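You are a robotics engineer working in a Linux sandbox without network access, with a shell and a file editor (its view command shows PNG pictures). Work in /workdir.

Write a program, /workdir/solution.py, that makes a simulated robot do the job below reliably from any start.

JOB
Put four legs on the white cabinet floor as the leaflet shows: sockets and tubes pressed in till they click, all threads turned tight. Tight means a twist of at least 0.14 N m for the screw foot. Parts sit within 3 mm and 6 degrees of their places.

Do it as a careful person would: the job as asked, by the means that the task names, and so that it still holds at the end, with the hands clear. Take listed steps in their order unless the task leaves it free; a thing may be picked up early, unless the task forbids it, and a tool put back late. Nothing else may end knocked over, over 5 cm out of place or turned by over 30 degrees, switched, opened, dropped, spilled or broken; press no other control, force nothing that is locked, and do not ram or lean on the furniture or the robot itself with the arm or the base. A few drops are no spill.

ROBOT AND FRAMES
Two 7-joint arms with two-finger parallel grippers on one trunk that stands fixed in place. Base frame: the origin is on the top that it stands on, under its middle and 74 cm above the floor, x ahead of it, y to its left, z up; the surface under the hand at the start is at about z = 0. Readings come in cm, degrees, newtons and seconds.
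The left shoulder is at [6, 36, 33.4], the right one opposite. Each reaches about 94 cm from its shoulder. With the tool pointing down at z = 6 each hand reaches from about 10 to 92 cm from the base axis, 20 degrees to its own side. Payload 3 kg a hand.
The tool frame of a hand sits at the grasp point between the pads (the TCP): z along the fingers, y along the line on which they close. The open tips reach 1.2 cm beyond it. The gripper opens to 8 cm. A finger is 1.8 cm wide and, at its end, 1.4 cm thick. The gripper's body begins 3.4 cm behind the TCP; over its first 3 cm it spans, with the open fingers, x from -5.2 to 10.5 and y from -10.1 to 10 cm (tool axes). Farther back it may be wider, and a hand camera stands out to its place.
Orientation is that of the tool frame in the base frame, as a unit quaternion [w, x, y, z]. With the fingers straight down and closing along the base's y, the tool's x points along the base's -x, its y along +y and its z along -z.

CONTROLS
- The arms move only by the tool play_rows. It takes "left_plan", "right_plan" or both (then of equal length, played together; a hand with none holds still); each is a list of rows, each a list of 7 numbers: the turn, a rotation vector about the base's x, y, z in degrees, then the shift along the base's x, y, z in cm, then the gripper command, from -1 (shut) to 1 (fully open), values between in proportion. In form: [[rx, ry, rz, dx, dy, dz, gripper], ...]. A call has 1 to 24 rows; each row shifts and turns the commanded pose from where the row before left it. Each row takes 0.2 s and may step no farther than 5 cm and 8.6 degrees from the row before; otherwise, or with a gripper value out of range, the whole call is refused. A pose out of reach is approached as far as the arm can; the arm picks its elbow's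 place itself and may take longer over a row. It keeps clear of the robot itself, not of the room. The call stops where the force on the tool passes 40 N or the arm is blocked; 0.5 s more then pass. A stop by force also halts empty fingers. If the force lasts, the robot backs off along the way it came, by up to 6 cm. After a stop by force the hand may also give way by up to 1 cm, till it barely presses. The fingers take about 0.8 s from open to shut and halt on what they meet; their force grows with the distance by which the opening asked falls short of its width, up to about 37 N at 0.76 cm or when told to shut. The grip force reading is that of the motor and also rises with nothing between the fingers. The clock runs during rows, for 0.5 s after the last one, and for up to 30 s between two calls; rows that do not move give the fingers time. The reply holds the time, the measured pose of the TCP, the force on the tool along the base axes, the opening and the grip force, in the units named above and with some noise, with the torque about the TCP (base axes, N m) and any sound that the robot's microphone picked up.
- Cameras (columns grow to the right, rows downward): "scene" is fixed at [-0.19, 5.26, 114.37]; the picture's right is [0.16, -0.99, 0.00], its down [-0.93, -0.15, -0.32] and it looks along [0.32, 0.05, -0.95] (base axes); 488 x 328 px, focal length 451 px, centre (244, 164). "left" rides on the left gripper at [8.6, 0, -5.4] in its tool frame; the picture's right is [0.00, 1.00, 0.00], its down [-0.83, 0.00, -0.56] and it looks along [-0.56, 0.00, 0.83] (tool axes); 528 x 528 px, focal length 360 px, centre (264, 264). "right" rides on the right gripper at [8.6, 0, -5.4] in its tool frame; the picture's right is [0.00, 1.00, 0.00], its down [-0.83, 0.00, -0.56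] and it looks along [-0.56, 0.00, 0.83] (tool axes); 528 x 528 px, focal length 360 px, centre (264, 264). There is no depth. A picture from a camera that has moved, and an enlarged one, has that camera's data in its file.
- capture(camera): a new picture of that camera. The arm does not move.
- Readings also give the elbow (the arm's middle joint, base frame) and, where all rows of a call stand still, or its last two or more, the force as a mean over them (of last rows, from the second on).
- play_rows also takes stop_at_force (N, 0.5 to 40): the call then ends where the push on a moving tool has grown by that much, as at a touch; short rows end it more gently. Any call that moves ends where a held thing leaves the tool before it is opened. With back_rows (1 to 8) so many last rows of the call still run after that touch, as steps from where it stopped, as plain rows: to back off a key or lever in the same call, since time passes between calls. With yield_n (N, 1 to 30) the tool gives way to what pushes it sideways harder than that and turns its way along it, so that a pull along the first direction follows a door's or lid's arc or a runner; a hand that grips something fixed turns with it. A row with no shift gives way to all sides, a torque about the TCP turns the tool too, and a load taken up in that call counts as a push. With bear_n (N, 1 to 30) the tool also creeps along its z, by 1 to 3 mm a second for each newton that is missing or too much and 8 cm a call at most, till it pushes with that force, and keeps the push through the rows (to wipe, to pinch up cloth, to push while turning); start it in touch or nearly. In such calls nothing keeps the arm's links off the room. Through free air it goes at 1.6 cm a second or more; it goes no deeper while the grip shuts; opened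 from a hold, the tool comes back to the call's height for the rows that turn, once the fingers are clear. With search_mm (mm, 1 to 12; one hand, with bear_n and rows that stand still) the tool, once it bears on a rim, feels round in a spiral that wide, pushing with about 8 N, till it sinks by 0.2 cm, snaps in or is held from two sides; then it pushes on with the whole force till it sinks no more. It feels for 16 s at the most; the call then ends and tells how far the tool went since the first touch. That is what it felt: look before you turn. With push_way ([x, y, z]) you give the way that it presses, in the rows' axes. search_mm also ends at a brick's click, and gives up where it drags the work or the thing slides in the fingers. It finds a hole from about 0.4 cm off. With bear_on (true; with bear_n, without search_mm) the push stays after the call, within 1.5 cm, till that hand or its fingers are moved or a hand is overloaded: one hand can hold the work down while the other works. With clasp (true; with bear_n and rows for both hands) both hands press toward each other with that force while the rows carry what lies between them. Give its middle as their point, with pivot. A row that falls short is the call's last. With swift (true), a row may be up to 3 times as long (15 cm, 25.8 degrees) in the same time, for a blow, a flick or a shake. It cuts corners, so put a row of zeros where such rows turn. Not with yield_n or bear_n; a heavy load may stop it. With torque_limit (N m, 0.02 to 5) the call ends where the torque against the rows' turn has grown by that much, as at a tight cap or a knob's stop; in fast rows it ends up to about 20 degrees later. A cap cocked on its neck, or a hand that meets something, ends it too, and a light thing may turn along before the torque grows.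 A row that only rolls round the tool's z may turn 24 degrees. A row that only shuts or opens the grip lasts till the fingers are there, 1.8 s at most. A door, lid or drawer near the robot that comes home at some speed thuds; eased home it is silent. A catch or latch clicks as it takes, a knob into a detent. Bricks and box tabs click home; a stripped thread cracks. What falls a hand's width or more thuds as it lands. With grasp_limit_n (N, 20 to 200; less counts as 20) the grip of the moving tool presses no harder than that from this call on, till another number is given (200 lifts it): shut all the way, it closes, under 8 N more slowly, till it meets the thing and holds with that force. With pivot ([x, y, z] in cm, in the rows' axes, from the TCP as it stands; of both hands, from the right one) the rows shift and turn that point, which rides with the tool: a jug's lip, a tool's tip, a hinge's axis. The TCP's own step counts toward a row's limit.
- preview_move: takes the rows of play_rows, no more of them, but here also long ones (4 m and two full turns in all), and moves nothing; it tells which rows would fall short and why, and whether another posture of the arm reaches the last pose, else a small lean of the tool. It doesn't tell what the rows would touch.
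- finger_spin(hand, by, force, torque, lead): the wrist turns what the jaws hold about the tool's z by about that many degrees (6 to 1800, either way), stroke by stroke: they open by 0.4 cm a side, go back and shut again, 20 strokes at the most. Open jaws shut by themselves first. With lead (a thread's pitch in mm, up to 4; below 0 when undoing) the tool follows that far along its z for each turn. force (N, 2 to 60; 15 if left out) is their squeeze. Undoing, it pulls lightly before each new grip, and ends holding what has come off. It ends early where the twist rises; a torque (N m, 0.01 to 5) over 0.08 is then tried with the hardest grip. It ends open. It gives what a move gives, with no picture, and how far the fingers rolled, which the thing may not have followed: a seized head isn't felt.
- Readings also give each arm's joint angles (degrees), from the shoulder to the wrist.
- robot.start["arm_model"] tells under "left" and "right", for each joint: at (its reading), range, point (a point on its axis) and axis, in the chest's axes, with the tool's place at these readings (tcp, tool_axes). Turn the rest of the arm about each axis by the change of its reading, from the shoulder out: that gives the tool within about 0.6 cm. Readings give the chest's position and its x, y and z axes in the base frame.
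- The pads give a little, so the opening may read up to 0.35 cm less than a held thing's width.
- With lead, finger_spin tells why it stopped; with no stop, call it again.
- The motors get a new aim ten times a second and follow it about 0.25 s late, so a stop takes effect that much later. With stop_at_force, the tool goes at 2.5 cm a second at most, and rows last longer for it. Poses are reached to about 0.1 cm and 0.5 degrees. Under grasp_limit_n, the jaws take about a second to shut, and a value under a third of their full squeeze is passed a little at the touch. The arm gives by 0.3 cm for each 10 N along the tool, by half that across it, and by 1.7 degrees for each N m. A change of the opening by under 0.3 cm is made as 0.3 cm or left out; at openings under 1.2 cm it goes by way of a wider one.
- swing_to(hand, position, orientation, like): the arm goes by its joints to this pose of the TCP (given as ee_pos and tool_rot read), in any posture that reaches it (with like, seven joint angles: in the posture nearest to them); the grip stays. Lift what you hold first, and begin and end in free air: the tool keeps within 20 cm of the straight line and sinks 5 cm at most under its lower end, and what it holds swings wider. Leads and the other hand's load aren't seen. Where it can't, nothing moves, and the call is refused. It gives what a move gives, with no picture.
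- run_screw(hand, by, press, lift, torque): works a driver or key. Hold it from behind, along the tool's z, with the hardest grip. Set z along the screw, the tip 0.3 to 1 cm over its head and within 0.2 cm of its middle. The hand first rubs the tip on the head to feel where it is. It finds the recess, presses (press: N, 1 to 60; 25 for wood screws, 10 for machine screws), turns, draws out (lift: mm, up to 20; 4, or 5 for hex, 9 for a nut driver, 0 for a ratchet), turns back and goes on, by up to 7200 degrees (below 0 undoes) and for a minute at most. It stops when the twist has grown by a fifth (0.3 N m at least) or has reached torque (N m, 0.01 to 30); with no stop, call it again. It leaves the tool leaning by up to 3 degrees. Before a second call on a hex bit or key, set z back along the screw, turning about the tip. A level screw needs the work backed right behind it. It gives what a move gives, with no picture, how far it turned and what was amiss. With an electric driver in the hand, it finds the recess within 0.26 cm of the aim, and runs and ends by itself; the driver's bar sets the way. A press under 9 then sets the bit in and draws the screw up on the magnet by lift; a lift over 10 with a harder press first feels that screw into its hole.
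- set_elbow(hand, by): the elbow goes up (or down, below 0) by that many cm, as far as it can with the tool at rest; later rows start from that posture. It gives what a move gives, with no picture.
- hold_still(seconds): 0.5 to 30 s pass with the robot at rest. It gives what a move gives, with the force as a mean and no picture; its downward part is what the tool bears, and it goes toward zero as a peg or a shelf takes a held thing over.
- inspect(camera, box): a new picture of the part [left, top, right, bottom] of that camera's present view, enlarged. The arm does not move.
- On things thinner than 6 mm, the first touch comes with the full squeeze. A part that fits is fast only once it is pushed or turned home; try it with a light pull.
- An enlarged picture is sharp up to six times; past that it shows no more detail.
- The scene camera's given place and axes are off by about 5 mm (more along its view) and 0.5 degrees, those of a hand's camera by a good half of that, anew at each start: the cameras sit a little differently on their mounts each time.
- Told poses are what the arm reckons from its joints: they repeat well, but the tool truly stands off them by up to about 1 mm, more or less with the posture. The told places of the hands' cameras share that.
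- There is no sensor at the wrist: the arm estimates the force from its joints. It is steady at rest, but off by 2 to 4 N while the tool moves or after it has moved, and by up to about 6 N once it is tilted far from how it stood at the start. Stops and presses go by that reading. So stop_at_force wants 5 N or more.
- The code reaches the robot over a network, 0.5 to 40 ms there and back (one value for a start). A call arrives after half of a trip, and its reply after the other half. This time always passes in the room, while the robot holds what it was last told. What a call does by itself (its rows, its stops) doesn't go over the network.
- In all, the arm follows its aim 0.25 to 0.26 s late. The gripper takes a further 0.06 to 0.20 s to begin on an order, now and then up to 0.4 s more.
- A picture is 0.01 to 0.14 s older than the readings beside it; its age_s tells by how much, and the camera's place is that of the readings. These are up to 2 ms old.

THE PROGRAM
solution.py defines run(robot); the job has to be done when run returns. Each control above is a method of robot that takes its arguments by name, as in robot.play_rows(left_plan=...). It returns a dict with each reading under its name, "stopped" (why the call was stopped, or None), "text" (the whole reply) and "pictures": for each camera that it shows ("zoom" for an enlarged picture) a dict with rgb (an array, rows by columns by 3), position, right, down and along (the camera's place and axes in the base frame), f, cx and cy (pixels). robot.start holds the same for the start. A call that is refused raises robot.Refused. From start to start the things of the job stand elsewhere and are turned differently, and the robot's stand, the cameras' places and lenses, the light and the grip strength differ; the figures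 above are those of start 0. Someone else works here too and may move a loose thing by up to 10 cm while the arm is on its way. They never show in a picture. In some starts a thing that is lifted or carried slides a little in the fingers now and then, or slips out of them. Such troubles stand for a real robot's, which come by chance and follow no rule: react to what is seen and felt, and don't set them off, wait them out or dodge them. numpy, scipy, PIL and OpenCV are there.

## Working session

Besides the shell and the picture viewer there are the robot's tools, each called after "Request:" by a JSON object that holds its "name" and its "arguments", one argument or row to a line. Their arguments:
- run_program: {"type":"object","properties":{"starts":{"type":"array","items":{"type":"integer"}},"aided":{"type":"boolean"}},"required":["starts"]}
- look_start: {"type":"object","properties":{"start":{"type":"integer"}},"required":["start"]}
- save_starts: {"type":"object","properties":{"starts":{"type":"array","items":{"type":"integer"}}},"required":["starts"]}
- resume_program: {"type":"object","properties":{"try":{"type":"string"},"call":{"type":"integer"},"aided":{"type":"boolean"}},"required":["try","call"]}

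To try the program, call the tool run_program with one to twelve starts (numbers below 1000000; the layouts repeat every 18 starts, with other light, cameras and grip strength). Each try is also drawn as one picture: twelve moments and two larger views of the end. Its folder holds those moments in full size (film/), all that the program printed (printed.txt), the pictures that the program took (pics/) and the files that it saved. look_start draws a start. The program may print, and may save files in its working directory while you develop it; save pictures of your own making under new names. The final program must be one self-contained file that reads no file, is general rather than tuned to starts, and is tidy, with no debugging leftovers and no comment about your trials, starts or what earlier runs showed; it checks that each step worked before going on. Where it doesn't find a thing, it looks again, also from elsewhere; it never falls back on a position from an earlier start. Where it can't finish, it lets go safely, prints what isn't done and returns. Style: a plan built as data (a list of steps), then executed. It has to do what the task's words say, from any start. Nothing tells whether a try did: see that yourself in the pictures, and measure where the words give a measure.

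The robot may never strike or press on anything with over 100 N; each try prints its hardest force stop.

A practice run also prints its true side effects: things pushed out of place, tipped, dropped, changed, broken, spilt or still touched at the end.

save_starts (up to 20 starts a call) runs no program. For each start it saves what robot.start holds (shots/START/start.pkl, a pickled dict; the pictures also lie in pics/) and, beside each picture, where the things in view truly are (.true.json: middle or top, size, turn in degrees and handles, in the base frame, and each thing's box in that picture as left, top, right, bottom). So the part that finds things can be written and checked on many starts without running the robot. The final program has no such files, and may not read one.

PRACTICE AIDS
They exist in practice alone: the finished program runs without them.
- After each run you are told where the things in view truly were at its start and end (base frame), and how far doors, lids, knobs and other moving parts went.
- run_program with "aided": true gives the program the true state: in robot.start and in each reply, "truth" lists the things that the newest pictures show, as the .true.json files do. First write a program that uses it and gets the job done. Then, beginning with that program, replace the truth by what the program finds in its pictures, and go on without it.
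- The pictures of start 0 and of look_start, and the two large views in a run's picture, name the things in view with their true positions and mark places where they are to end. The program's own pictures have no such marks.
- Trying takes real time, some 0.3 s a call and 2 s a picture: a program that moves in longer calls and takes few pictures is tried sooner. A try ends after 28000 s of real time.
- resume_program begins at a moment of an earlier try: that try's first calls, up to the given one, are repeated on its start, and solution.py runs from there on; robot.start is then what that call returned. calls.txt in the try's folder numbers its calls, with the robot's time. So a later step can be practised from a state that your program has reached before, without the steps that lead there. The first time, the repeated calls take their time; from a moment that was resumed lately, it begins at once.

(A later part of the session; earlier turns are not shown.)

```bash
cd /workdir && cat src/i_skills.py src/j_plan.py
```

```text
# --------------------------------------------------------------------------------------------
# Taking a part and putting it down
# --------------------------------------------------------------------------------------------

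AWKWARD = 9.0       # a grasp that costs more is weighed against laying the part down anew
DOUBTFUL = 13.0     # one that costs still more, against a skewed grasp and against a shove
DETOUR = 5.0        # what it costs if the part has to be taken up once more
SKEWS = (-40, -20, 20, 40)


def choose_grasp(space, parts, kind, places):
    """The best way to bring one of some parts to its place, or else into the open, or None."""
    def straight(arm, part):
        return part.kind is kind and plan_grasp(space, arm, part, places)

    def aside(arm, part, skews=(0,)):
        return plan_grasp(space, arm, part, *resting_places(space, arm, part), skews, False)

    def askew(arm, part):
        return part.kind is TUBE and aside(arm, part, SKEWS)

    best = None
    for plan, good_enough in ((straight, AWKWARD), (aside, DOUBTFUL), (askew, DOUBTFUL),
                              (functools.partial(plan_shove, space), np.inf)):
        grasps = [best, *itertools.starmap(plan, itertools.product(space.arms, parts))]
        best = min(filter(None, grasps), default=None,
                   key=lambda grasp: grasp.cost + DETOUR * (not grasp.fitting))
        if best and best.cost < good_enough:
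            break
    return best


def next_grasp(space, kind, places):
    """A grasp on what lies on the place, else on a part of the kind, else on what hems one in."""
    def within(gap, where, shape):
        points = place_points(where, shape.points)
        return [part for part in space.loose() if clearance(part.solids(), points).min() < gap]

    spare = len(LEGS) - len(space.fitted([kind]))
    wanted = sorted(space.loose([kind]), key=lambda part: -part.quality)[:spare]
    if not wanted:
        raise Setback(f'no {kind.name} was found')
    first = within(1.0, places[0], kind) or wanted
    for parts in (first, within(3.5, first[0].pose, first[0].kind)):
        grasp = choose_grasp(space, parts, kind, places)
        if grasp:
            return grasp
    raise Setback(f'no {kind.name} lies so that it can be grasped')


def reach_for(space, kind, places):
    """Choose a part, make sure of how it lies, and bring an open hand before it."""
    grasp = next_grasp(space, kind, places)
    part, views = grasp.part, look_closely(space, grasp.arm, grasp.part)
    recognise(space, part, views)
    for _ in range(3):
        grasp = choose_grasp(space, [part], kind, places)
        if not grasp:
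            break
        space.travel(grasp.arm, grasp.posture)
        grasp.arm.open_to(8)
        views = views[-2:] + [take_view(space, grasp.arm)]
        if recognise(space, part, views):
            return grasp
    raise Setback(f'no grasp was found for the {part.kind.name} as it lies')


def shove(space, grasp):
    """Push a part into the open with shut fingers, and see where it has gone."""
    arm, start = grasp.arm, grasp.part.pose @ grasp.tool
    space.misses.append(start)
    arm.open_to(0)
    if not arm.move(start, stop_at_force=10):
        arm.move(shifted(start, grasp.stroke), pace=0.3, stop_at_force=10)
    arm.move(backed_off(arm.tool, STAND_OFF))
    arm.open_to(8)
    survey(space)


def draw_back(arm, opening):
    """Open the fingers and draw them back along themselves."""
    arm.open_to(opening)
    arm.load = None
    arm.move(backed_off(arm.tool, STAND_OFF))


def pick_up(space, grasp):
    arm, part = grasp.arm, grasp.part
    goal = part.pose @ grasp.tool
    arm.move(backed_off(goal, STAND_OFF - 1))
    arm.open_to(grasp.opening)
    if not arm.move(goal, stop_at_force=10):
        arm.settle_at(goal, within=0.08)
    if arm.is_at(goal, 0.5):
        arm.open_to(0)
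    if abs(arm.opening - grasp.width) > 0.45:
        space.misses.append(goal)
        draw_back(arm, grasp.opening)
        raise Setback(f'the fingers did not close on the {part.kind.name} as planned')
    arm.load, arm.hold, arm.gripped = part, grasp.hold, grasp.hold
    arm.move(shifted(arm.tool, LIFT * UP), stop_at_force=20)
    if arm.opening < EMPTY_OPENING:
        space.misses.append(goal)
    arm.check_load()


def carry(space, arm, targets, costs=0.0):
    """Bring the load above the best of some poses, and give that pose."""
    for _ in range(4):
        found = plan_release(space, arm, arm.load, arm.hold, arm.opening, targets, costs)
        if not found:
            break
        space.travel(arm, found[2])
        if look_at_load(space, arm) < 0.7:
            return found[1]
    raise Setback(f'the {arm.load.kind.name} cannot be put down as it is held')


def holding_at(arm, target, height):
    """The tool's pose that has the load some cm above a pose."""
    return shifted(target, height * UP) @ np.linalg.inv(arm.hold)


def lay_aside(space, arm):
    """Lay the load down where there is room all round it."""
    target = carry(space, arm, *resting_places(space, arm, arm.load))
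    arm.move(holding_at(arm, target, 1.5))
    arm.move(holding_at(arm, target, -0.3), pace=0.2, stop_at_force=5)
    arm.check_load()
    arm.load.layings += 1
    draw_back(arm, arm.opening + LET_GO)


# --------------------------------------------------------------------------------------------
# Fitting a part
# --------------------------------------------------------------------------------------------

def offsets_from(places, where):
    """How far a pose is aside of a place and above it, and turned against the nearest one."""
    shift = (where[:3, 3] - places[0, :3, 3]) @ places[0, :3, :3]
    tilted = angle_between(where[:3, 2], places[0, :3, 2])
    turned = length(difference(places, where)[1]).min()
    return length(shift[:2]), shift[2], tilted if len(places) > 2 else turned


def stands_in(places, part, leeway=1.0):
    """Whether a part has gone into its place, be it fast or not."""
    _, above, turned = offsets_from(places, part.pose)
    aside = offsets_from(places, pose(part.tip))[0]
    return above < part.kind.entry - 0.3 and max(aside / 0.6, -above / 0.6, turned / 14) < leeway


def clicks(space):
    """How many more joints have clicked home than popped open during the present step."""
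    heard = ' '.join(space.sounds)
    return heard.count('snap') + heard.count('click') - heard.count('pop')


def push_in(arm, places, target):
    """Lower the load, feel for the hole if it meets a rim, and push it straight in."""
    part, kind = arm.load, arm.load.kind
    arm.move(holding_at(arm, target, kind.loose - 0.3), pace=0.25, stop_at_force=6)
    arm.check_load()
    if offsets_from(places, part.pose)[1] > 0.55 * kind.entry:
        arm.play(np.zeros((3, 6)), bear_n=10, search_mm=4, push_way=[0, 0, -1])
        arm.check_load()
    # A tilted part would bind, so it is set upright over the spot that its tip has found.
    found = shifted(target, (part.tip - target[:3, 3]) * [1, 1, 0])
    arm.move(holding_at(arm, found, offsets_from(places, part.pose)[1]))
    if stands_in(places, part):
        arm.move(holding_at(arm, found, kind.loose - 1.7), pace=0.12, stop_at_force=kind.push)
    arm.check_load()


def put_in(space, arm, places):
    """Put the load into its place, and push it home if it will go.

    What may have gone in part of the way is let go: if it binds, a pull would lift the floor.
    """
    part, kind, target = arm.load, arm.load.kind, carry(space, arm, places)
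    for _ in range(3):
        arm.move(holding_at(arm, target, kind.entry + 0.8))
        if look_at_load(space, arm) < 0.2:
            break
    arm.settle_at(holding_at(arm, target, kind.entry + 0.6))
    push_in(arm, places, target)
    part.fitted, space.vain_presses = kind.snaps and clicks(space) > 0, 0
    if not part.fitted:
        with contextlib.suppress(Setback):
            look_at_load(space, arm)
        if not stands_in(places, part, leeway=2):
            arm.move(shifted(arm.tool, (kind.entry + 2) * UP))
            raise Setback(f'the {kind.name} did not go into its place')
    draw_back(arm, arm.opening + LET_GO)
    part.pose = shifted(target, 0 if part.fitted else kind.loose * UP)
    return part


def stand_over(space, part, places):
    """Bring a hand, fingers down, above a part that stands in its place, and look at it."""
    top = places[0, :3, 3] + (part.kind.loose + part.kind.points[:, 2].max()) * UP
    tools = pose(top + (STAND_OFF - 1) * UP, tool_rotation(SPINS[::3]))
    for arm in sorted(space.arms, key=lambda arm: -arm.chain.side * top[1]):
        found = space.best_posture(arm, tools, onward=[shifted(tools, -STAND_OFF * UP)])
        if found:
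            break
    else:
        raise Setback(f'no hand can be brought over the {part.kind.name}')
    space.travel(arm, found[2][0])
    arm.open_to(8)
    check_in_place(space, part, places, [take_view(space, arm)])
    return arm


def in_line(place, height, tool):
    """The tool's pose some cm up a place's axis, fingers down it, rolled about as it is now."""
    axis = place[:3, 2]
    return pose(place[:3, 3] + height * axis, frame_from(-axis, tool[:3, 0])[:, [1, 2, 0]])


def check_in_place(space, part, places, views):
    part.pose, part.quality = fit(part, views, space.things(but=part), STANDING_DOUBT, by_colour=0)
    if part.quality < BORNE_OUT or not stands_in(places, part):
        raise Setback(f'the {part.kind.name} was not seen standing in its place')


def press_home(space, part, places):
    """Press on a part's rim with the fingertips, harder each time, till the leg has clicked."""
    arm = stand_over(space, part, places)
    radius, rim = part.kind.mouths[0]
    above = in_line(places[0], rim + 3.5, arm.tool)
    arm.open_to(2 * radius - 0.7)
    for pace in (0.12, 0.25, 0.4):
        arm.settle_at(above, within=0.08)
        arm.move(backed_off(above, -3), pace=0.3, stop_at_force=6)
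        arm.move(backed_off(arm.tool, -2.4), pace=pace, stop_at_force=40)
        arm.move(above)
        if home := clicks(space) >= int(part.kind.snaps):
            break
    arm.move(backed_off(above, 4))
    if not home:
        space.vain_presses += part.kind.snaps
        raise Setback(f'the press on the {part.kind.name} brought no click')


def turn_down(arm):
    """Turn what stands between the jaws for a turn and a half; tell whether it has come tight."""
    reply = arm.call('finger_spin', hand=arm.name, by=540, lead=10 * THREAD_PITCH,
                     torque=TIGHTENING_TORQUE)
    return 'rose to the torque' in reply['text']


def screw_tight(space, part, places):
    """Turn a foot down by its head till the twist rises, and see that it is right down.

    The elbow wanders as the wrist works, so the arm takes its stand anew between rounds.
    """
    width, _, head, _ = part.kind.grips[0]
    for _ in range(5):
        arm = stand_over(space, part, places)
        above = np.clip(offsets_from(places, part.pose)[1], 0, part.kind.loose)
        goal = in_line(places[0], head + PAD_MIDDLE + above, arm.tool)
        arm.open_to(width + 2)
        if not arm.move(goal, stop_at_force=10):
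            arm.settle_at(goal)
        tight = arm.is_at(goal) and turn_down(arm)
        part.pose = shifted(part.pose, np.clip((arm.tool - goal)[2, 3], -above, 0) * UP)
        draw_back(arm, width + 2.5)
        if tight:
            break
    check_in_place(space, part, places, [take_view(space, arm)])
    if not tight or offsets_from(places, part.pose)[1] > 0.45:
        raise Setback('the foot has not been turned right down and tight')
    if clicks(space) < 0:
        press_home(space, part, places)


def fit_part(space, kind, leg, fasten):
    """Bring a part of some kind to a leg, unless one stands there already, and make it fast.

    One that stands there but has twice been pressed in vain is taken out and put in anew.
    """
    places = homes(space, kind, leg)
    standing = [part for part in space.loose([kind]) if stands_in(places, part)]
    part = standing[0] if standing and space.vain_presses < 2 else None
    for _ in range(0 if part else 6):
        grasp = reach_for(space, kind, places)
        if grasp.stroke is not None:
            shove(space, grasp)
            continue
        pick_up(space, grasp)
        if grasp.fitting:
            part = put_in(space, grasp.arm, places)
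            break
        lay_aside(space, grasp.arm)
    if not part:
        raise Setback(f'no {kind.name} came to lie so that it can be fitted')
    if not part.fitted:
        fasten(space, part, places)
        turned = length(difference(places, part.pose)[1])
        part.pose, part.fitted = places[np.argmin(turned)], True


# --------------------------------------------------------------------------------------------
# The plan
# --------------------------------------------------------------------------------------------

SIGHT_DOUBT = 0.15


def sits_right(space, part, leg, views):
    where, quality = fit(part, views, space.things(but=part), STANDING_DOUBT, by_colour=0)
    aside, above, turned = offsets_from(homes(space, part.kind, leg), where)
    return quality > BORNE_OUT and max(aside, abs(above)) < 0.3 + SIGHT_DOUBT and turned < 6


def check_leg(space, leg):
    """Measure how the parts of a leg sit, from low enough to see under the foot's head."""
    parts = {part.kind: part for part in space.fitted()
             if stands_in(homes(space, part.kind, leg), part)}
    views = []
    for view in itertools.islice(views_round(space, space.arm_by(leg), parts[TUBE], (44, 52)), 5):
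        views.append(view)
        if len(views) > 1 and all(sits_right(space, part, leg, views) for part in parts.values()):
            return
    raise Setback('a part of the leg was not seen to sit right')


def free_hands(space):
    """Lay down whatever a hand holds; where there is no better place, right below it."""
    for arm in space.arms:
        try:
            if arm.load:
                lay_aside(space, arm)
        except TROUBLES:
            if arm.load:
                arm.move(shifted(arm.tool, -arm.tool[2, 3] * UP), stop_at_force=6)
                draw_back(arm, arm.opening + LET_GO)


def withdraw(space):
    free_hands(space)
    for arm in sorted(space.arms, key=lambda arm: -np.abs(arm.joints - PARKED).max()):
        space.park(arm)


@dataclass
class Step:
    name: str
    action: object
    arguments: tuple = ()


PLAN = [
    Step('find the cabinet floor and the parts', take_bearings),
    *(Step(f'press in the {name} socket', fit_part, (SOCKET, leg, press_home))
      for name, leg in LEGS.items()),
    *(Step(f'press in the {name} tube', fit_part, (TUBE, leg, press_home))
      for name, leg in LEGS.items()),
    *(Step(f'screw in the {name} foot', fit_part, (FOOT, leg, screw_tight))
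      for name, leg in LEGS.items()),
    *(Step(f'check the {name} leg', check_leg, (leg,)) for name, leg in LEGS.items()),
]
ATTEMPTS = 10
TROUBLES = (Setback, ValueError)    # the latter comes of a picture with nothing to go by


def carry_out(space, step):
    """Try a step till it has worked; after a setback, begin with empty hands and a fresh look."""
    space.sounds.clear()
    for attempt in range(ATTEMPTS):
        try:
            if attempt and space.parts:
                free_hands(space)
                survey(space)
            step.action(space, *step.arguments)
            return True
        except TROUBLES as setback:
            print(f'Setback in "{step.name}": {setback}.')
    return False


def run(robot):
    space, to_do = Workspace(robot), list(PLAN)
    while to_do and carry_out(space, to_do[0]):
        to_do.pop(0)
    not_done = [step.name for step in to_do]
    try:
        withdraw(space)
    except TROUBLES as setback:
        not_done.append(f'draw the arms back ({setback})')
    if not_done:
        print(f'Not done: {"; ".join(not_done)}.')
    else:
        print('All four legs are fitted and tight.')
```

```bash
cd /workdir && cat src/h_looking.py
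```

```text
# --------------------------------------------------------------------------------------------
# Looking
# --------------------------------------------------------------------------------------------

# Eyes and what they look at, from the middle of the floor, for the left half of the bench.
SURVEY = np.array([[(18, 10, 47), (20, 12, -3)], [(16, 28, 47), (20, 44, -3)],
                   [(22, 38, 47), (28, 48, -3)], [(0, 26, 42), (2, 34, -3)],
                   [(-10, 28, 47), (-14, 44, -3)], [(-10, 10, 47), (-14, 12, -3)]], float)
# Eyes near the floor with the hand rolled this way and that: they tell how a camera sits.
SIGHTINGS = [((-4, 0, 26), (60, 90, 120)), ((-4, 0, 26), (240, 270, 300)),
             ((-12, 8, 24), (0, 30, 150, 180, 210, 330))]
LOOKOUTS = np.array([(36, 10, 50), (40, -8, 52), (32, 26, 52), (54, 10, 52), (28, 0, 56)], float)
ROUND_ABOUT = np.concatenate([np.zeros((1, 3)), np.eye(3), -np.eye(3)])
CLOSE_RANGE = 24.0
# Doubts of a load's pose, along and about its axis, the jaws' line and the line across both.
HELD_DOUBT = np.array([0.1, 0.1, 0.1, 0.1, 0.02, 0.012])
SLID_DOUBT = np.array([0.4, 0.1, 0.4, 0.15, 0.08, 0.012])
FLOOR_DOUBT = np.array([2.0, 2.0, 0.5, 0.04, 0.04, 0.05])
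STANDING_DOUBT = np.array([0.15, 0.15, 0.6, 0.04, 0.04, 0.04])
BORNE_OUT = 0.3             # the least quality of a fit that is trusted


def take_view(space, arm):
    arm.call('hold_still', seconds=0.5)
    view = View(arm.robot.capture(camera=arm.name)['pictures'][arm.name], arm, space.other(arm))
    if arm.white is not None:
        view.rate_pixels(space.floor, space.bench, space.leaflet)
    return view


def view_from(space, arm, eye, target, **options):
    """A list with a view from about some place; it is empty if the arm cannot reach there."""
    eyes, costs = eye + 4 * ROUND_ABOUT, 1.5 * ROUND_ABOUT.any(1)
    return [take_view(space, arm)] if space.aim_camera(arm, eyes, target, costs, **options) else []


def sweep(space, arm, spread=0.0):
    """Views of the arm's half of the bench, up to some cm off the usual ones, and of the floor."""
    views, middle, side = [], space.floor[:3, 3], [1, arm.chain.side, 1]
    for eye, target in place_points(space.floor, SURVEY * side):
        views += view_from(space, arm, eye + space.random.uniform(-spread, spread, 3), target)
    for eye, rolls in SIGHTINGS:
        eye = middle + np.multiply(eye, side)
        views += view_from(space, arm, eye, middle, rolls=np.array(rolls, float))
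    return views


def seek_floor(space, arm):
    for eye in LOOKOUTS:
        for view in view_from(space, arm, eye, eye * [1, 1, 0]):
            floor = find_floor(view)
            if floor is not None:
                return floor
    raise Setback('the cabinet floor was not found')


def take_bearings(space):
    """Find the floor, the leaflet, the bench and the parts, and how the cameras sit."""
    left = space.arms[0]
    centres, radii = left.bulk(left.joints)
    space.screen = screen_at(max(left.chain.shoulder[1] + 20, (centres[:, 1] + radii).max() + 2))
    space.furniture = [box((12, 100), (-90, 90), (0, 28))]      # whatever may stand there
    for arm in space.arms:
        arm.move(shifted(arm.tool, max(0, 42 - arm.tool[2, 3]) * UP))
    space.floor = seek_floor(space, left)
    space.furniture = [box(xs, (-90, 90), (-9, top)).moved(space.floor)
                       for xs, top in (((-22, 70), 9), ((BOARD.high[0], 70), 25))]
    views = [view for arm in space.arms for view in sweep(space, arm)]
    space.floor, errors = calibrate(views, space.floor)
    if len(errors) < 60 or np.median(np.abs(errors)) > 1:
        raise Setback('the holes of the cabinet floor were not seen well enough')
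    for arm in space.arms:
        arm.white = white_of([view for view in views if view.arm is arm], space.floor)
    rate(views, space)
    space.leaflet = find_leaflet(views, space.floor)
    rate(views, space)
    space.bench = find_bench(views, space.floor)
    rate(views, space)
    space.screen = screen_at(space.bench.high[1] + 5.5)
    place_floor(space, space.floor)
    if not take_stock(space, views):
        survey(space)


def rate(views, space):
    for view in views:
        view.rate_pixels(space.floor, space.bench, space.leaflet)


def place_floor(space, floor):
    """Take the floor to lie in some pose, with what is fitted to it; the board stays level."""
    for part in space.fitted():
        part.pose = floor @ np.linalg.inv(space.floor) @ part.pose
    level = pose((*floor[:2, 3], FLOOR_HEIGHT), frame_from(UP, floor[:3, 0])[:, [1, 2, 0]])
    board = [solid.moved(level) for solid in (BOARD, *HOLDERS, *BRACKETS)]
    space.floor, space.furniture = floor, [FLOOR.moved(floor), *board, *space.leaflet]


def assembly(space):
    """The floor's face with its holes and with what is fitted to it, as one shape."""
    face = box(*np.outer(FLOOR.half[:2], (-1, 1)), (-0.01, 0))
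    holes = [cylinder(HOLE_RADIUS, (-0.01, 0), x, y) for x, y, _ in HOLES]
    legs = [solid.moved(pose((part.middle - space.floor[:3, 3]) @ space.floor[:3, :3]))
            for part in space.fitted() for solid in part.kind.solids[:2]]
    return Kind('floor', [face, *holes, *legs], round=False, dark=False)


def follow_floor(space, views):
    """Keep track of the floor, for a part that binds in it may have lifted or dragged it."""
    showing = [view for view in views if view.shows(space.floor[:3, 3])]
    occluders = [solid for part in space.loose() for solid in part.solids()]
    fits = functools.partial(best_fits, assembly(space), showing, occluders, doubt=FLOOR_DOUBT)
    starts = shifted(space.floor, level_grid((-4, 5), (-4, 5), 0, 2).reshape(-1, 3))
    for reaches, count in (((1.2,), 6), ((1.2, 0.6), 3), ((0.6, 0.3), 2)):
        starts = [start for start, _ in fits(starts, reaches=reaches)[:count]]
    floor, quality = fits([space.floor, *starts], reaches=(0.3, 0.2))[0]
    moved = length(place_points(floor - space.floor, HOLES)).max()
    if quality > BORNE_OUT + 0.2 and moved > 0.4:
        place_floor(space, floor)
        rate(views, space)


def note_parts(space, views):
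    """Replace what is known of the loose parts by what some views of the bench show.

    The answer tells whether the whole kit is accounted for.
    """
    fitted = space.fitted()
    xs, ys, _ = np.transpose([space.bench.low, space.bench.high])
    space.parts = fitted + find_parts(views, xs, ys, space.furniture, fitted, space.loose())
    return all(sum(part.kind is kind for part in space.parts) >= len(LEGS) for kind in KINDS)


def take_stock(space, views):
    """Note the parts; if the kit does not add up, look closely at the least certain ones too."""
    if note_parts(space, views):
        return True
    doubtful = sorted((part for part in space.loose() if part.quality < 2 * BORNE_OUT),
                      key=lambda part: part.quality)
    for part in doubtful[:2]:
        with contextlib.suppress(Setback):
            views = views + look_closely(space, space.arm_by(part.middle), part)
    return bool(doubtful) and note_parts(space, views)


def survey(space):
    """Look over the whole bench anew, and again from elsewhere while a part is missing."""
    for spread in (3, 7, 9):
        arms = sorted(space.arms, key=lambda arm: -np.abs(arm.joints - PARKED).max())
        views = [view for arm in arms for view in sweep(space, arm, spread)]
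        follow_floor(space, views)
        if take_stock(space, views):
            break


def views_round(space, arm, part, elevations):
    """Close views of a part from ever new sides, looking down at one of some angles."""
    around = turn(UP, np.arange(0.0, 360, 30))
    sides = (around[:, None] @ turn(Y, -np.array(elevations, float)) @ X).reshape(-1, 3)
    lines = part.middle + sides[:, None] * np.linspace(4, CLOSE_RANGE, 11)[:, None]
    costs = 3 * (3 - clearance(space.obstacles(but=part), lines, reach=3).min(1))
    while space.aim_camera(arm, lines[:, -1], part.middle, costs):
        view = take_view(space, arm)
        yield view
        costs = costs + np.maximum(0, 45 - angle_between(sides, view.eye - part.middle)) / 4
    raise Setback(f'the {part.kind.name} lies where it cannot be looked at')


def look_closely(space, arm, part):
    """Two views of a part from different sides."""
    return list(itertools.islice(views_round(space, arm, part, (52, 70)), 2))


def is_gone(space, part, view):
    """Whether a view shows bare ground where a part is thought to lie."""
    core = place_points(part.pose, part.kind.points / 2)
    filling = sample(view.filling, view.project(core)) * ~view.blocked(core, space.things(but=part))
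    return filling.mean() < -0.5


def recognise(space, part, views):
    """Correct what is known of a part and its neighbours by close views.

    The answer tells whether the part lies much as was thought.
    """
    near = [one for one in space.loose() if length(one.middle - part.middle) < 17]
    for one in near:
        if is_gone(space, one, views[-1]):
            raise Setback(f'a {one.kind.name} no longer lies where it was seen')
    others = [one for one in space.parts if one is not part]
    found = find_parts(views, *part.middle[:2, None] + [-3, 3], space.furniture, others, [part])
    seen = next((one for one in found if length(one.middle - part.middle) < 4), None)
    if not seen or BORNE_OUT > fit(seen, views[-1:], space.things(but=part), reaches=(0.4, 0.2),
                                   by_colour=0.5)[1]:
        raise Setback(f'the {part.kind.name} was not recognised from close by')
    same = (seen.kind is part.kind and length(seen.middle - part.middle) < 0.7
            and alike(part.kind, seen.pose[:3, :3], part.pose[:3, :3], within=12))
    if not same:
        part.kind, part.pose = seen.kind, seen.pose
    for one in near:
        where, quality = fit(one, views, space.things(but=one), reaches=(0.5, 0.3, 0.2))
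        if one is part or quality > BORNE_OUT + 0.15:
            one.pose, one.quality = where, quality
            one.pose = grounded(one)
    return same


def slid_poses(kind, where, axes):
    """Poses that a load may have slid or rolled to between the pads."""
    spins = [0.0] if kind.round else [0.0, 25, -25, 50, -50]
    slides, pivots = (0, -0.9, 0.9), (0.0, -14, 14)
    for along, across, pivot, spin in itertools.product(slides, slides, pivots, spins):
        yield pose(where[:3, 3] + axes @ [along, 0, across],
                   turn(axes[:, 1], pivot) @ where[:3, :3] @ turn(UP, spin))


def look_at_load(space, arm):
    """Correct the hold by a picture, for a part may have slid or turned between the pads.

    The answer tells by how much the part's ends stand off where they were thought to be.
    """
    view, part = take_view(space, arm), arm.load
    arm.check_load()
    axes = arm.tool[:3, :3] @ frame_from(arm.gripped[:3, 2] * [1, 0, 1] + 1e-3 * X, Y)
    fits = functools.partial(best_fits, part.kind, [view], space.things(), axes=axes)
    starts = shifted(arm.tool @ arm.gripped, 0.18 * ROUND_ABOUT @ axes.T)
    where, quality = fits(starts, HELD_DOUBT, (0.25, 0.2))[0]
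    slid = False
    if quality < 0.9:
        rough = fits(slid_poses(part.kind, where, axes), SLID_DOUBT, (0.7,))
        rival = fits([start for start, _ in rough[:8]], SLID_DOUBT, (0.4, 0.2))[0]
        if slid := rival[1] > quality + 0.15:
            where, quality = rival
    if quality < BORNE_OUT:
        raise Setback(f'the {part.kind.name} was not recognised in the fingers')
    # The jaws centre what they hold, and short of a slide the grasp tells as much as the picture.
    # How far the part has rolled about its axis, only the picture tells.
    shift, rotation = difference(arm.gripped, np.linalg.inv(arm.tool) @ where)
    share, axis = 1 if slid else 0.6, arm.gripped[:3, 2]
    rotation = share * rotation + (1 - share) * (rotation @ axis) * axis
    turned = Rotation.from_rotvec(rotation, degrees=True).as_matrix() @ arm.gripped[:3, :3]
    hold = pose(arm.gripped[:3, 3] + share * shift * [1, 0, 1], turned)
    moved = length(place_points(hold - arm.hold, part.kind.points)).max()
    part.pose, arm.hold, arm.gripped = arm.tool @ hold, hold, hold if slid else arm.gripped
    return moved
```

```bash
cd /workdir && ls runs | tail -30 && grep -h -o "stopped[^|]*left the tool[^|]*" -r runs/*/log.txt | sort | uniq -c | sort -rn | head; grep -l "cannot be put down" runs/*/log.txt | head -20
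```

```text
051_start263
051_start264
051_start265
052_start266
052_start267
052_start268
052_start269
052_start270
052_start271
052_start272
052_start273
052_start274
052_start275
052_start276
052_start277
053_start274
053_start275
054_start274
060_start305
060_start312
060_start323
060_start324
060_start331
060_start346
060_start350
060_start354
060_start359
060_start373
060_start376
060_start397
     10 stopped in row 3 (right hand): the held thing left the tool']
      9 stopped in row 4 (right hand): the held thing left the tool']
      6 stopped in row 3 (left hand): the held thing left the tool']
      5 stopped in row 2 (right hand): the held thing left the tool']
      4 stopped in row 2 (left hand): the held thing left the tool']
      3 stopped in row 4 (left hand): the held thing left the tool']
      1 stopped on its way: stopped (left hand): the held thing left the tool; the commanded pose is now the measured one view 187 call 894
      1 stopped on its way: stopped (left hand): the held thing left the tool; the commanded pose is now the measured one view 115 call 641
runs/024_start1/log.txt
runs/027_start14/log.txt
runs/031_start109/log.txt
runs/031_start122/log.txt
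runs/032_start137/log.txt
runs/039_start171/log.txt
runs/040_start190/log.txt
runs/043_start242/log.txt
runs/043_start244/log.txt
runs/051_start263/log.txt
runs/060_start376/log.txt
```

```bash
cd /workdir && cat dev/trace.py && cat build.py && sed -n 200,383p src/d_arm.py
```

```text
import pickle, time, sys, traceback, faulthandler
faulthandler.enable(open('fault.txt','w'))
np.set_printoptions(suppress=True,precision=2,linewidth=200)
T={'t':0,'views':[],'n':0,'truth':[],'f':None,'depth':0}
def log(*a):
    if T['f'] is None: T['f']=open('log.txt','w')
    print('%6.1f %s'%(T['t'],' '*T['depth']),*a,file=T['f'],flush=True)
def pd(p): return '%s %s t%d q%.2f'%(p.kind.name,p.middle,round(tilt_of(p.pose)),p.quality)
def td(p):
    ts=[t for t in T['truth'] if t['name'].endswith(p.kind.name)]
    if not ts: return ''
    t=min(ts,key=lambda t:np.linalg.norm(p.middle-t['centre']))
    return 'err %s tilt %.1f/%s'%(p.middle-t['centre'],tilt_of(p.pose),t['tilt'])
def gd(g):
    if not g: return '-'
    if g.stroke is not None: return '%s %s SHOVE c%.1f by %s from %s'%(g.arm.name,pd(g.part),g.cost,g.stroke,(g.part.pose@g.tool)[:3,3]-g.part.middle)
    W=g.part.pose@g.tool; G=np.linalg.inv(g.hold); k=np.hypot(*G[:2,3])/max(np.hypot(*G[:2,2]),1e-6) if np.hypot(*G[:2,2])>0.01 else .3
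    return '%s %s %s c%.1f w%.1f z%.1f s%.1f p%d slant%d o%.1f'%(g.arm.name,pd(g.part),'fit' if g.fitting else 'ASIDE',g.cost,g.width,G[2,3]+k*G[2,2],k-.3,round(angle_between(G[:3,2],-UP)*np.sign(G[2,0]+1e-6)),round(angle_between(W[:3,2],-UP)),g.opening)
_call=Arm.call
def call(self,control,**k):
    r=_call(self,control,**k); T['t']=r.get('time',T['t']); T['n']+=1
    ex=[l for l in r.get('text','').splitlines() if l.startswith(('heard','stopped','fingers','strokes')) or 'since' in l]
    opts={a:b for a,b in k.items() if a not in('left_plan','right_plan','hand','position','orientation','like','seconds')}
    if control=='finger_spin': log('spin',self.name,self.joints.round(),self.tool[2,3].round(2),[l[:110] for l in r['text'].splitlines() if 'roll' in l][:1])
    elif ex or r.get('stopped'):
        log('.',control[:6],list(opts.values())[:2],self.tool[:3,3],'F',np.array(r[self.name+'_ft_force']),'o%.2f'%self.opening,[e.replace('the force on the tool changed by as much as was asked','felt').replace('tool went since the first touch','went').split(';')[0][:70] for e in ex] or r.get('stopped') or '')
    return r
Arm.call=call
_sw=Arm.swing
def swing(self,q):
    q0=self.joints; ok=_sw(self,q); T['n']+=ok
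    if not ok: log('REFUSED',q0.round(),q.round())
    elif self.chain.apart(self.joints,q)>9: log('OFF POSTURE',self.joints.round(),q.round())
    return ok
Arm.swing=swing
def snapshot(space):
    S=lambda s:s and (s.pose,s.half,s.rounding)
    return dict(floor=space.floor,bench=S(space.bench),screen=S(space.screen),furniture=[S(s) for s in space.furniture],leaflet=[S(s) for s in space.leaflet],misses=list(space.misses),
        parts=[(p.kind.name,p.pose.copy(),p.fitted,p.quality) for p in space.parts],
        arms=[dict(joints=a.joints,tool=a.tool,opening=a.opening,camera_error=a.camera_error,white=a.white,hold=a.hold,gripped=a.gripped,grip=a.grip,load=space.parts.index(a.load) if a.load in space.parts else None) for a in space.arms])
class Spy:
    def __init__(s,r): s.r=r
    def __getattr__(s,n): return getattr(s.r,n)
    def capture(s,**k):
        r=s.r.capture(**k); T['n']+=1; T['truth']=r.get('truth') or []; T['pic']={a:b for a,b in r['pictures'][k['camera']].items() if a!='rgb'}; return r
_take=take_view
def take_view(space,arm):
    v=_take(space,arm); v.k=len(T['views'])
    T['views'].append(dict(by=sys._getframe(1).f_code.co_name,arm=arm.name,pic=T['pic'],truth=T['truth'],state=snapshot(space),t=T['t'],n=T['n']))
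    return v
def wrap(name,before=None,after=None):
    f=globals()[name]
    def g(*a,**k):
        if before: log(name,before(*a,**k))
        t0=time.process_time(); T['depth']+=1
        try: r=f(*a,**k)
        except Setback as e:
            if not hasattr(e,'told'): e.told=1; log('SETBACK in',name,':',e,'view',len(T['views'])-1,'call',T['n'])
            raise
        finally: T['depth']-=1
        if after: log(name,'->',after(r,*a,**k),'(%.1fs cpu)'%(time.process_time()-t0))
        return r
    globals()[name]=g
    for s in PLAN:
        if s.action is f: s.action=g
        s.arguments=tuple(g if x is f else x for x in s.arguments)
wrap('note_parts',after=lambda r,space,views:'views %s\n'%[v.k for v in views]+'\n'.join('            '+pd(p) for p in space.loose()))
wrap('calibrate',after=lambda r,views,fl:(r[0][:3,3],len(r[1]),np.std(r[1]).round(2)))
wrap('next_grasp',after=lambda r,*a:gd(r))
wrap('recognise',after=lambda r,space,part,views:(r,[v.k for v in views],pd(part),td(part),'last %.2f'%fit(part,views[-1:],space.things(but=part),reaches=(0.2,))[1]))
wrap('reach_for')
_bf=best_fits
def best_fits(*a,**k):
    T['fits']=_bf(*a,**k); return T['fits']
_ff=follow_floor
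def follow_floor(space,views):
    before=space.floor; _ff(space,views); P,q=T['fits'][0]; e=place_points(P-before,HOLES)
    log('FLOOR','MOVED'*(space.floor is not before),'q',np.array([q for _,q in T['fits']]),'xy %.2f z %.2f'%(length(e[:,:2]).max(),np.abs(e[:,2]).max()),'at',P[:3,3],'tilt %.1f'%tilt_of(P),'legs',place_points(P,LEG_PLACES).tolist() and ' '.join(map(str,place_points(P,LEG_PLACES))))
_mv=Arm.move
def move(self,goal,*a,**k):
    r=_mv(self,goal,*a,**k); who=sys._getframe(1).f_code.co_name
    if who=='ease': log('EASE',self.joints.round())
    elif not r and not self.is_at(goal,0.45): log('SHORT',who,self.name,difference(self.tool,goal)[0],self.joints.round())
    return r
Arm.move=move
_ot=Arm.open_to
def open_to(self,w):
    _ot(self,w)
    if w==0: log('shut o%.2f'%self.opening)
Arm.open_to=open_to
wrap('pick_up',before=lambda space,g:gd(g),after=lambda r,space,g:'o%.2f'%g.arm.opening)
def lad(r,space,arm):
    T['views'][-1]['hold']=arm.hold
    v=T['last']; return 'SLID '*(arm.gripped is arm.hold)+'v%d moved %.2f hold %s axis %s q%.2f %s'%(len(T['views'])-1,r,arm.hold[:3,3],arm.hold[:3,2],fit(arm.load,[v],space.things(),reaches=(0.2,),by_colour=False)[1],td(arm.load))
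_t2=take_view
def take_view(space,arm):
    T['last']=_t2(space,arm); T['views'][-1]['by']=sys._getframe(1).f_code.co_name; return T['last']
wrap('look_at_load',after=lad)
wrap('shove',before=lambda space,g:gd(g)); wrap('carry'); wrap('lay_aside',before=lambda *a:'',after=lambda r,*a:'')
_db=draw_back
def draw_back(arm,opening):
    if arm.load: log('let go',pd(arm.load),'tool',arm.tool[:3,3]); T['views'][-1].setdefault('letgo',[]).append((arm.tool,arm.hold))
    _db(arm,opening)
wrap('put_in',after=lambda r,*a:(r.fitted,pd(r)))
wrap('check_in_place',after=lambda r,space,part,places,views:([v.k for v in views],pd(part),np.array(offsets_from(places,part.pose)),td(part)))
wrap('press_home',before=lambda *a:''); wrap('screw_tight',before=lambda *a:'')
wrap('fit_part',before=lambda space,kind,leg,f:'======== %s %s call %d'%(kind.name,leg,T['n']))
_of=offsets_from
def offsets_from(places,where):
    r=_of(places,where)
    if sys._getframe(1).f_code.co_name=='sits_right': log('final',where[:3,3],np.array(r),'q%.2f'%sys._getframe(1).f_locals['quality'])
    return r
wrap('check_leg',before=lambda *a:'',after=lambda *a:'ok'); wrap('survey',before=lambda *a:'')
wrap('take_bearings',after=lambda r,space:(space.bench.low,space.bench.high))
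_run=run
def run(robot):
    try: _run(Spy(robot))
    except Exception: log(traceback.format_exc()); print(traceback.format_exc())
    finally:
        pickle.dump(dict(start={k:v for k,v in robot.start.items() if k!='pictures'},views=T['views']),open('trace.pkl','wb'))
import sys,glob
def lib(): return ''.join(open(f).read() for f in sorted(glob.glob('/workdir/src/*.py')))
if __name__=='__main__':
    open('/workdir/solution.py','w').write(lib()+''.join('\n\n'+open(f).read() for f in sys.argv[1:]))
    @staticmethod
    def strain(arm, joints):
        """A cost for postures near a joint's end, stretched, bent back, wrung or low."""
        tight = np.maximum(0, 1 - arm.chain.margin(joints) / 25)
        _, lean, upper_twist, bend, lower_twist, wrist, _ = np.moveaxis(joints, -1, 0)
        elbow_height = arm.chain.forward(joints)[1][..., 3, 2]
        beyond = [(55 - bend) / 12, (-45 - lean) / 8, (np.abs(upper_twist) - 85) / 20,
                  (np.abs(lower_twist) - 110) / 30, -wrist / 20, (50 - elbow_height) / 25]
        return 3 * np.sum(tight ** 2, -1) + np.maximum(beyond, 0).sum(0)

    def best_posture(self, arm, tools, costs=0.0, onward=()):
        """The cheapest way to reach one of the tool poses and to go straight on from there.

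        Each entry of `onward` holds, for each tool pose, a pose to go to from it. The answer
        is the cost, the index of the pose, and the postures at it and at each onward pose.
        """
        if not len(tools):
            return None
        joints, which = arm.chain.postures(tools, step=8.0 if len(tools) < 30 else 16.0)
        away = np.abs(joints - arm.joints)
        total = (np.broadcast_to(costs, len(tools))[which] + self.strain(arm, joints)
                 + (away.max(1) + away.mean(1)) / 250)
        order = np.argsort(total)[:640]
        for batch in np.split(order, [40, 160]):
            room = self.body_room(arm, joints[batch]) if len(batch) else batch
            batch, room = batch[room > 0][:40], room[room > 0][:40]
            if not len(batch):
                continue
            stops, cost = [joints[batch]], total[batch]
            for goals in onward:
                path, miss = arm.chain.follow(stops[0], goals[which[batch]])
                fine = (miss < 0.1) & (arm.chain.margin(path).min((1, 2)) > 4)
                on_the_way = self.body_room(arm, path[:, 1::2]).min(1)
                room = np.minimum(room, np.where(fine, on_the_way, -1))
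                cost = cost + (self.strain(arm, path).max(1) / 2
                               + np.abs(path[:, -1] - stops[0]).max(1) / 60)
                stops.append(path[:, -1])
            cost = np.where(room > 0, cost + np.maximum(0, 2 - room) / 1.5, np.inf)
            best = np.argmin(cost)
            if np.isfinite(cost[best]):
                return cost[best], which[batch[best]], [stop[best] for stop in stops]
        return None

    def explore(self, arm, ends, is_free):
        """Grow a tree of free moves from each end; give the postures by which they join."""
        trees = [[[end]] for end in ends]
        for attempt in range(1200):
            trees.reverse()
            target = ends[attempt // 2 % 2] + self.random.normal(size=7) * (25 + attempt / 10)
            target = np.clip(target, arm.chain.low + 5, arm.chain.high - 5)
            branches = []
            for tree in trees:
                nearest = tree[np.argmin(cdist([target], [branch[-1] for branch in tree]))]
                stretch = free_stretch(nearest[-1], target, is_free)
                if len(stretch) < 3:
                    break
                if branches and np.array_equal(stretch[-1], target):
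                    return np.array(branches[0][1:] + nearest[1:])
                target = stretch[min(len(stretch) - 2, 20)]
                tree.append(nearest + [target])
                branches.append(tree[-1])
        return np.zeros((0, 7))

    def swing_costs(self, arm, nodes):
        """What it costs to swing between each two of some postures.

        A load is best kept low and far from the bench's edges: it stays there if it falls.
        """
        places = arm.chain.forward(np.linspace(nodes[:, None], nodes, 7))[0][..., :3, 3]
        middles, toll = (places[1:] + places[:-1]) / 2, 2.0
        if arm.load:
            inland = -self.bench.distance(middles * [1, 1, 0] - 25 * UP)
            toll = (middles[..., 2] / 8) ** 2 * (1 + np.maximum(0, 18 - inland) / 6)
        return cdist(nodes, nodes) + np.sum(toll * length(np.diff(places, axis=0)), 0) + 25

    def route(self, arm, goal):
        """Postures that lead to the goal: straight, over the top, or wherever there is a way."""
        chain, ends = arm.chain, np.array([arm.joints, goal])
        tools, room = chain.forward(ends)[0], self.travel_room(arm, ends)

        def is_free(joints, leeway=0.2):
            """Close to an end that is cramped itself, less room than the margin will do."""
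            away = cdist(chain.forward(joints)[0][:, :3, 3], tools[:, :3, 3])
            nearness = np.maximum(0, 1 - away[..., None] / CRAMPED_STRETCH)
            least = (np.minimum(0, room - leeway) * nearness).min(1)
            return np.all(self.travel_room(arm, joints) >= least, axis=1)

        raised = [chain.follow(ends, shifted(tools, rise * UP))[0][:, -1] for rise in (6, 14, 26)]
        level = [level_way(chain, ends, lane) for lane in LANES if arm.load]
        nodes = np.clip(np.vstack(raised + level + arm.trail[-8:]), chain.low + 5, chain.high - 5)
        nodes = np.concatenate([ends, nodes[is_free(nodes)]])
        for _ in range(3):
            way = cheapest_way(nodes, self.swing_costs(arm, nodes), is_free)
            if way is not None:
                return way
            more = self.explore(arm, ends, functools.partial(is_free, leeway=0.05))
            nodes = np.concatenate([nodes, more])
        arm.refused.append(goal)
        raise Setback(f'no free way was found for the {arm.name} arm')

    def ease(self, arm):
        """While the arm is too cramped to swing, shift the hand toward where it has more room."""
        for _ in range(4):
            now = self.travel_room(arm, arm.joints)
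            if now[1] > -0.2:
                break
            goals = shifted(arm.tool, WAYS_OUT)
            path, miss = arm.chain.follow(np.tile(arm.joints, (len(goals), 1)), goals)
            hand, body = self.travel_room(arm, path).T
            fine = ((miss < 0.1) & (arm.chain.margin(path[:, -1]).min(1) > 2)
                    & (hand.min(0) > min(0, now[0] - 0.2)) & (body[-1] > now[1]))
            if not fine.any():
                break
            arm.move(goals[np.argmax(np.where(fine, body[-1], -np.inf))])

    def travel(self, arm, goal):
        """Swing to a posture, by another way if the arm refuses one."""
        if goal is not PARKED:
            self.park(self.other(arm))
        for _ in range(4):
            self.ease(arm)
            if all(arm.hop_to(posture) for posture in self.route(arm, goal)):
                return
        raise Setback(f'the {arm.name} arm refused the ways that were planned')

    def aim_camera(self, arm, eyes, target, costs=0.0, rolls=np.arange(0.0, 360, 30)):
        """Bring the hand's camera to one of some places, looking at the target, if it can be."""
        upright = frame_from(target - eyes, X + 0.1 * Y)[:, None, :, [1, 2, 0]]
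        tools = pose(eyes[:, None], upright @ turn(UP, rolls)) @ np.linalg.inv(CAMERA_MOUNT)
        costs = np.repeat(np.broadcast_to(costs, len(eyes)), len(rolls))
        tools = tools.reshape(-1, 4, 4)
        free = clearance(self.obstacles(), place_points(tools, arm.hand_points())).min(1) > 3
        found = self.best_posture(arm, tools[free], costs[free])
        if found:
            self.travel(arm, found[2][0])
        return bool(found)

    def park(self, arm):
        """Hold the hand high up at the arm's own side, where it waits while the other works."""
        if np.abs(arm.joints - PARKED).max() > 10:
            self.travel(arm, PARKED)


def screen_at(y):
    return box((-200, 200), (y, 200), (0, 200))


def free_stretch(start, end, is_free):
    """The postures from a start toward an end, as far as they are free."""
    line = np.linspace(start, end, int(np.abs(end - start).max() / 2) + 3)
    return line[:np.argmin(np.append(is_free(line), False))]


def level_way(chain, ends, lane):
    """Postures between two others that take the hand along a straight and level lane."""
    between = np.linspace(*ends, 7)
    tools = chain.forward(between)[0]
    line = np.linspace(*tools[[0, -1], :3, 3], len(tools)) * [1, 1, 0] + lane
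    return chain.follow(between, pose(line, tools[:, :3, :3]))[0][:, -1]


def cheapest_way(nodes, costs, is_free):
    """The cheapest free path from the first posture to the second by way of the others."""
    free = set()
    while True:
        totals, before = dijkstra(costs, indices=0, return_predecessors=True)
        if np.isinf(totals[1]):
            return None
        path = [1]
        while path[0]:
            path.insert(0, before[path[0]])
        for a, b in set(zip(path, path[1:])) - free:
            if not np.array_equal(free_stretch(nodes[a], nodes[b], is_free)[-1:], nodes[[b]]):
                costs[a, b] = costs[b, a] = 0
                break
            free.add((a, b))
        else:
            return nodes[path[1:]]


def is_direct(places):
    chord = np.linspace(places[0], places[-1], len(places))
    return (length(places - chord).max() < 12
            and places[:, 2].min() > min(places[0, 2], places[-1, 2]) - 3)
```

```bash
cd /workdir && grep -B6 -A3 "cannot be put down" runs/060_start376/log.txt runs/051_start263/log.txt runs/043_start244/log.txt | cut -c1-260
```

```text
runs/060_start376/log.txt- 728.0    recognise -> (np.True_, [84, 85], 'foot [ 46.64 -12.53   3.78] t1 q0.74', 'err [-0.06 -0.03 -0.02] tilt 1.0/0', 'last 0.79') (0.4s cpu)
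runs/060_start376/log.txt- 737.7    recognise -> (np.True_, [84, 85, 86], 'foot [ 46.67 -12.47   3.76] t2 q0.73', 'err [-0.03  0.03 -0.04] tilt 1.8/0', 'last 0.76') (0.4s cpu)
runs/060_start376/log.txt- 737.7   pick_up left foot [ 46.67 -12.47   3.76] t2 q0.73 fit c0.9 w5.1 z1.5 s0.0 p0 slant2 o7.3
runs/060_start376/log.txt- 744.7    shut o5.13
runs/060_start376/log.txt- 746.5    . play_r [20] [ 46.6  -12.52   9.16] F [ 0.6 -0.4  2.3] o0.86 ['stopped in row 3 (left hand): the held thing left the tool']
runs/060_start376/log.txt- 746.5   pick_up -> o0.86 (0.0s cpu)
runs/060_start376/log.txt: 746.5     SETBACK in carry : the foot cannot be put down as it is held view 86 call 450
runs/060_start376/log.txt- 746.5  lay_aside 
runs/060_start376/log.txt- 746.5    SETBACK in carry : the foot slipped out of the fingers view 86 call 450
runs/060_start376/log.txt- 746.5  survey 
--
runs/051_start263/log.txt-1503.5    recognise -> (np.False_, [174, 175], 'foot [47.84 33.02  3.74] t3 q0.60', 'err [ 0.04  0.12 -0.06] tilt 3.3/0', 'last 0.68') (0.3s cpu)
runs/051_start263/log.txt-1515.0    recognise -> (np.True_, [174, 175, 176], 'foot [47.89 33.01  3.77] t1 q0.49', 'err [ 0.09  0.11 -0.03] tilt 1.5/0', 'last 0.48') (0.5s cpu)
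runs/051_start263/log.txt-1515.0   pick_up right foot [47.89 33.01  3.77] t1 q0.49 fit c1.9 w5.1 z1.5 s0.0 p-15 slant15 o7.3
runs/051_start263/log.txt-1525.6    shut o5.11
runs/051_start263/log.txt-1527.3    . play_r [20] [47.87 32.89  8.79] F [1.  1.1 0.1] o1.98 ['stopped in row 2 (right hand): the held thing left the tool']
runs/051_start263/log.txt-1527.3   pick_up -> o1.98 (0.0s cpu)
runs/051_start263/log.txt:1527.3     SETBACK in carry : the foot cannot be put down as it is held view 176 call 840
runs/051_start263/log.txt-1527.3  lay_aside 
runs/051_start263/log.txt-1527.3    SETBACK in carry : the foot slipped out of the fingers view 176 call 840
runs/051_start263/log.txt-1527.3  survey 
--
runs/043_start244/log.txt-1235.7    recognise -> (np.True_, [97, 98], 'foot [46.99 40.95  3.84] t1 q0.75', 'err [0.09 0.05 0.04] tilt 1.4/0', 'last 0.73') (0.3s cpu)
runs/043_start244/log.txt-1242.0    recognise -> (np.True_, [97, 98, 99], 'foot [46.96 40.95  3.82] t2 q0.77', 'err [0.06 0.05 0.02] tilt 2.1/0', 'last 0.79') (0.6s cpu)
runs/043_start244/log.txt-1242.0   pick_up left foot [46.96 40.95  3.82] t2 q0.77 fit c1.2 w5.1 z1.5 s0.0 p0 slant2 o7.3
runs/043_start244/log.txt-1249.8    shut o5.10
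runs/043_start244/log.txt-1251.9    . play_r [20] [46.94 40.95 10.06] F [-2.  -0.3  0.4] o0.95 ['stopped in row 3 (left hand): the held thing left the tool']
runs/043_start244/log.txt-1251.9   pick_up -> o0.95 (0.0s cpu)
runs/043_start244/log.txt:1251.9     SETBACK in carry : the foot cannot be put down as it is held view 99 call 616
runs/043_start244/log.txt-1251.9  lay_aside 
runs/043_start244/log.txt-1251.9    SETBACK in carry : the foot slipped out of the fingers view 99 call 616
runs/043_start244/log.txt-1251.9  survey 
```

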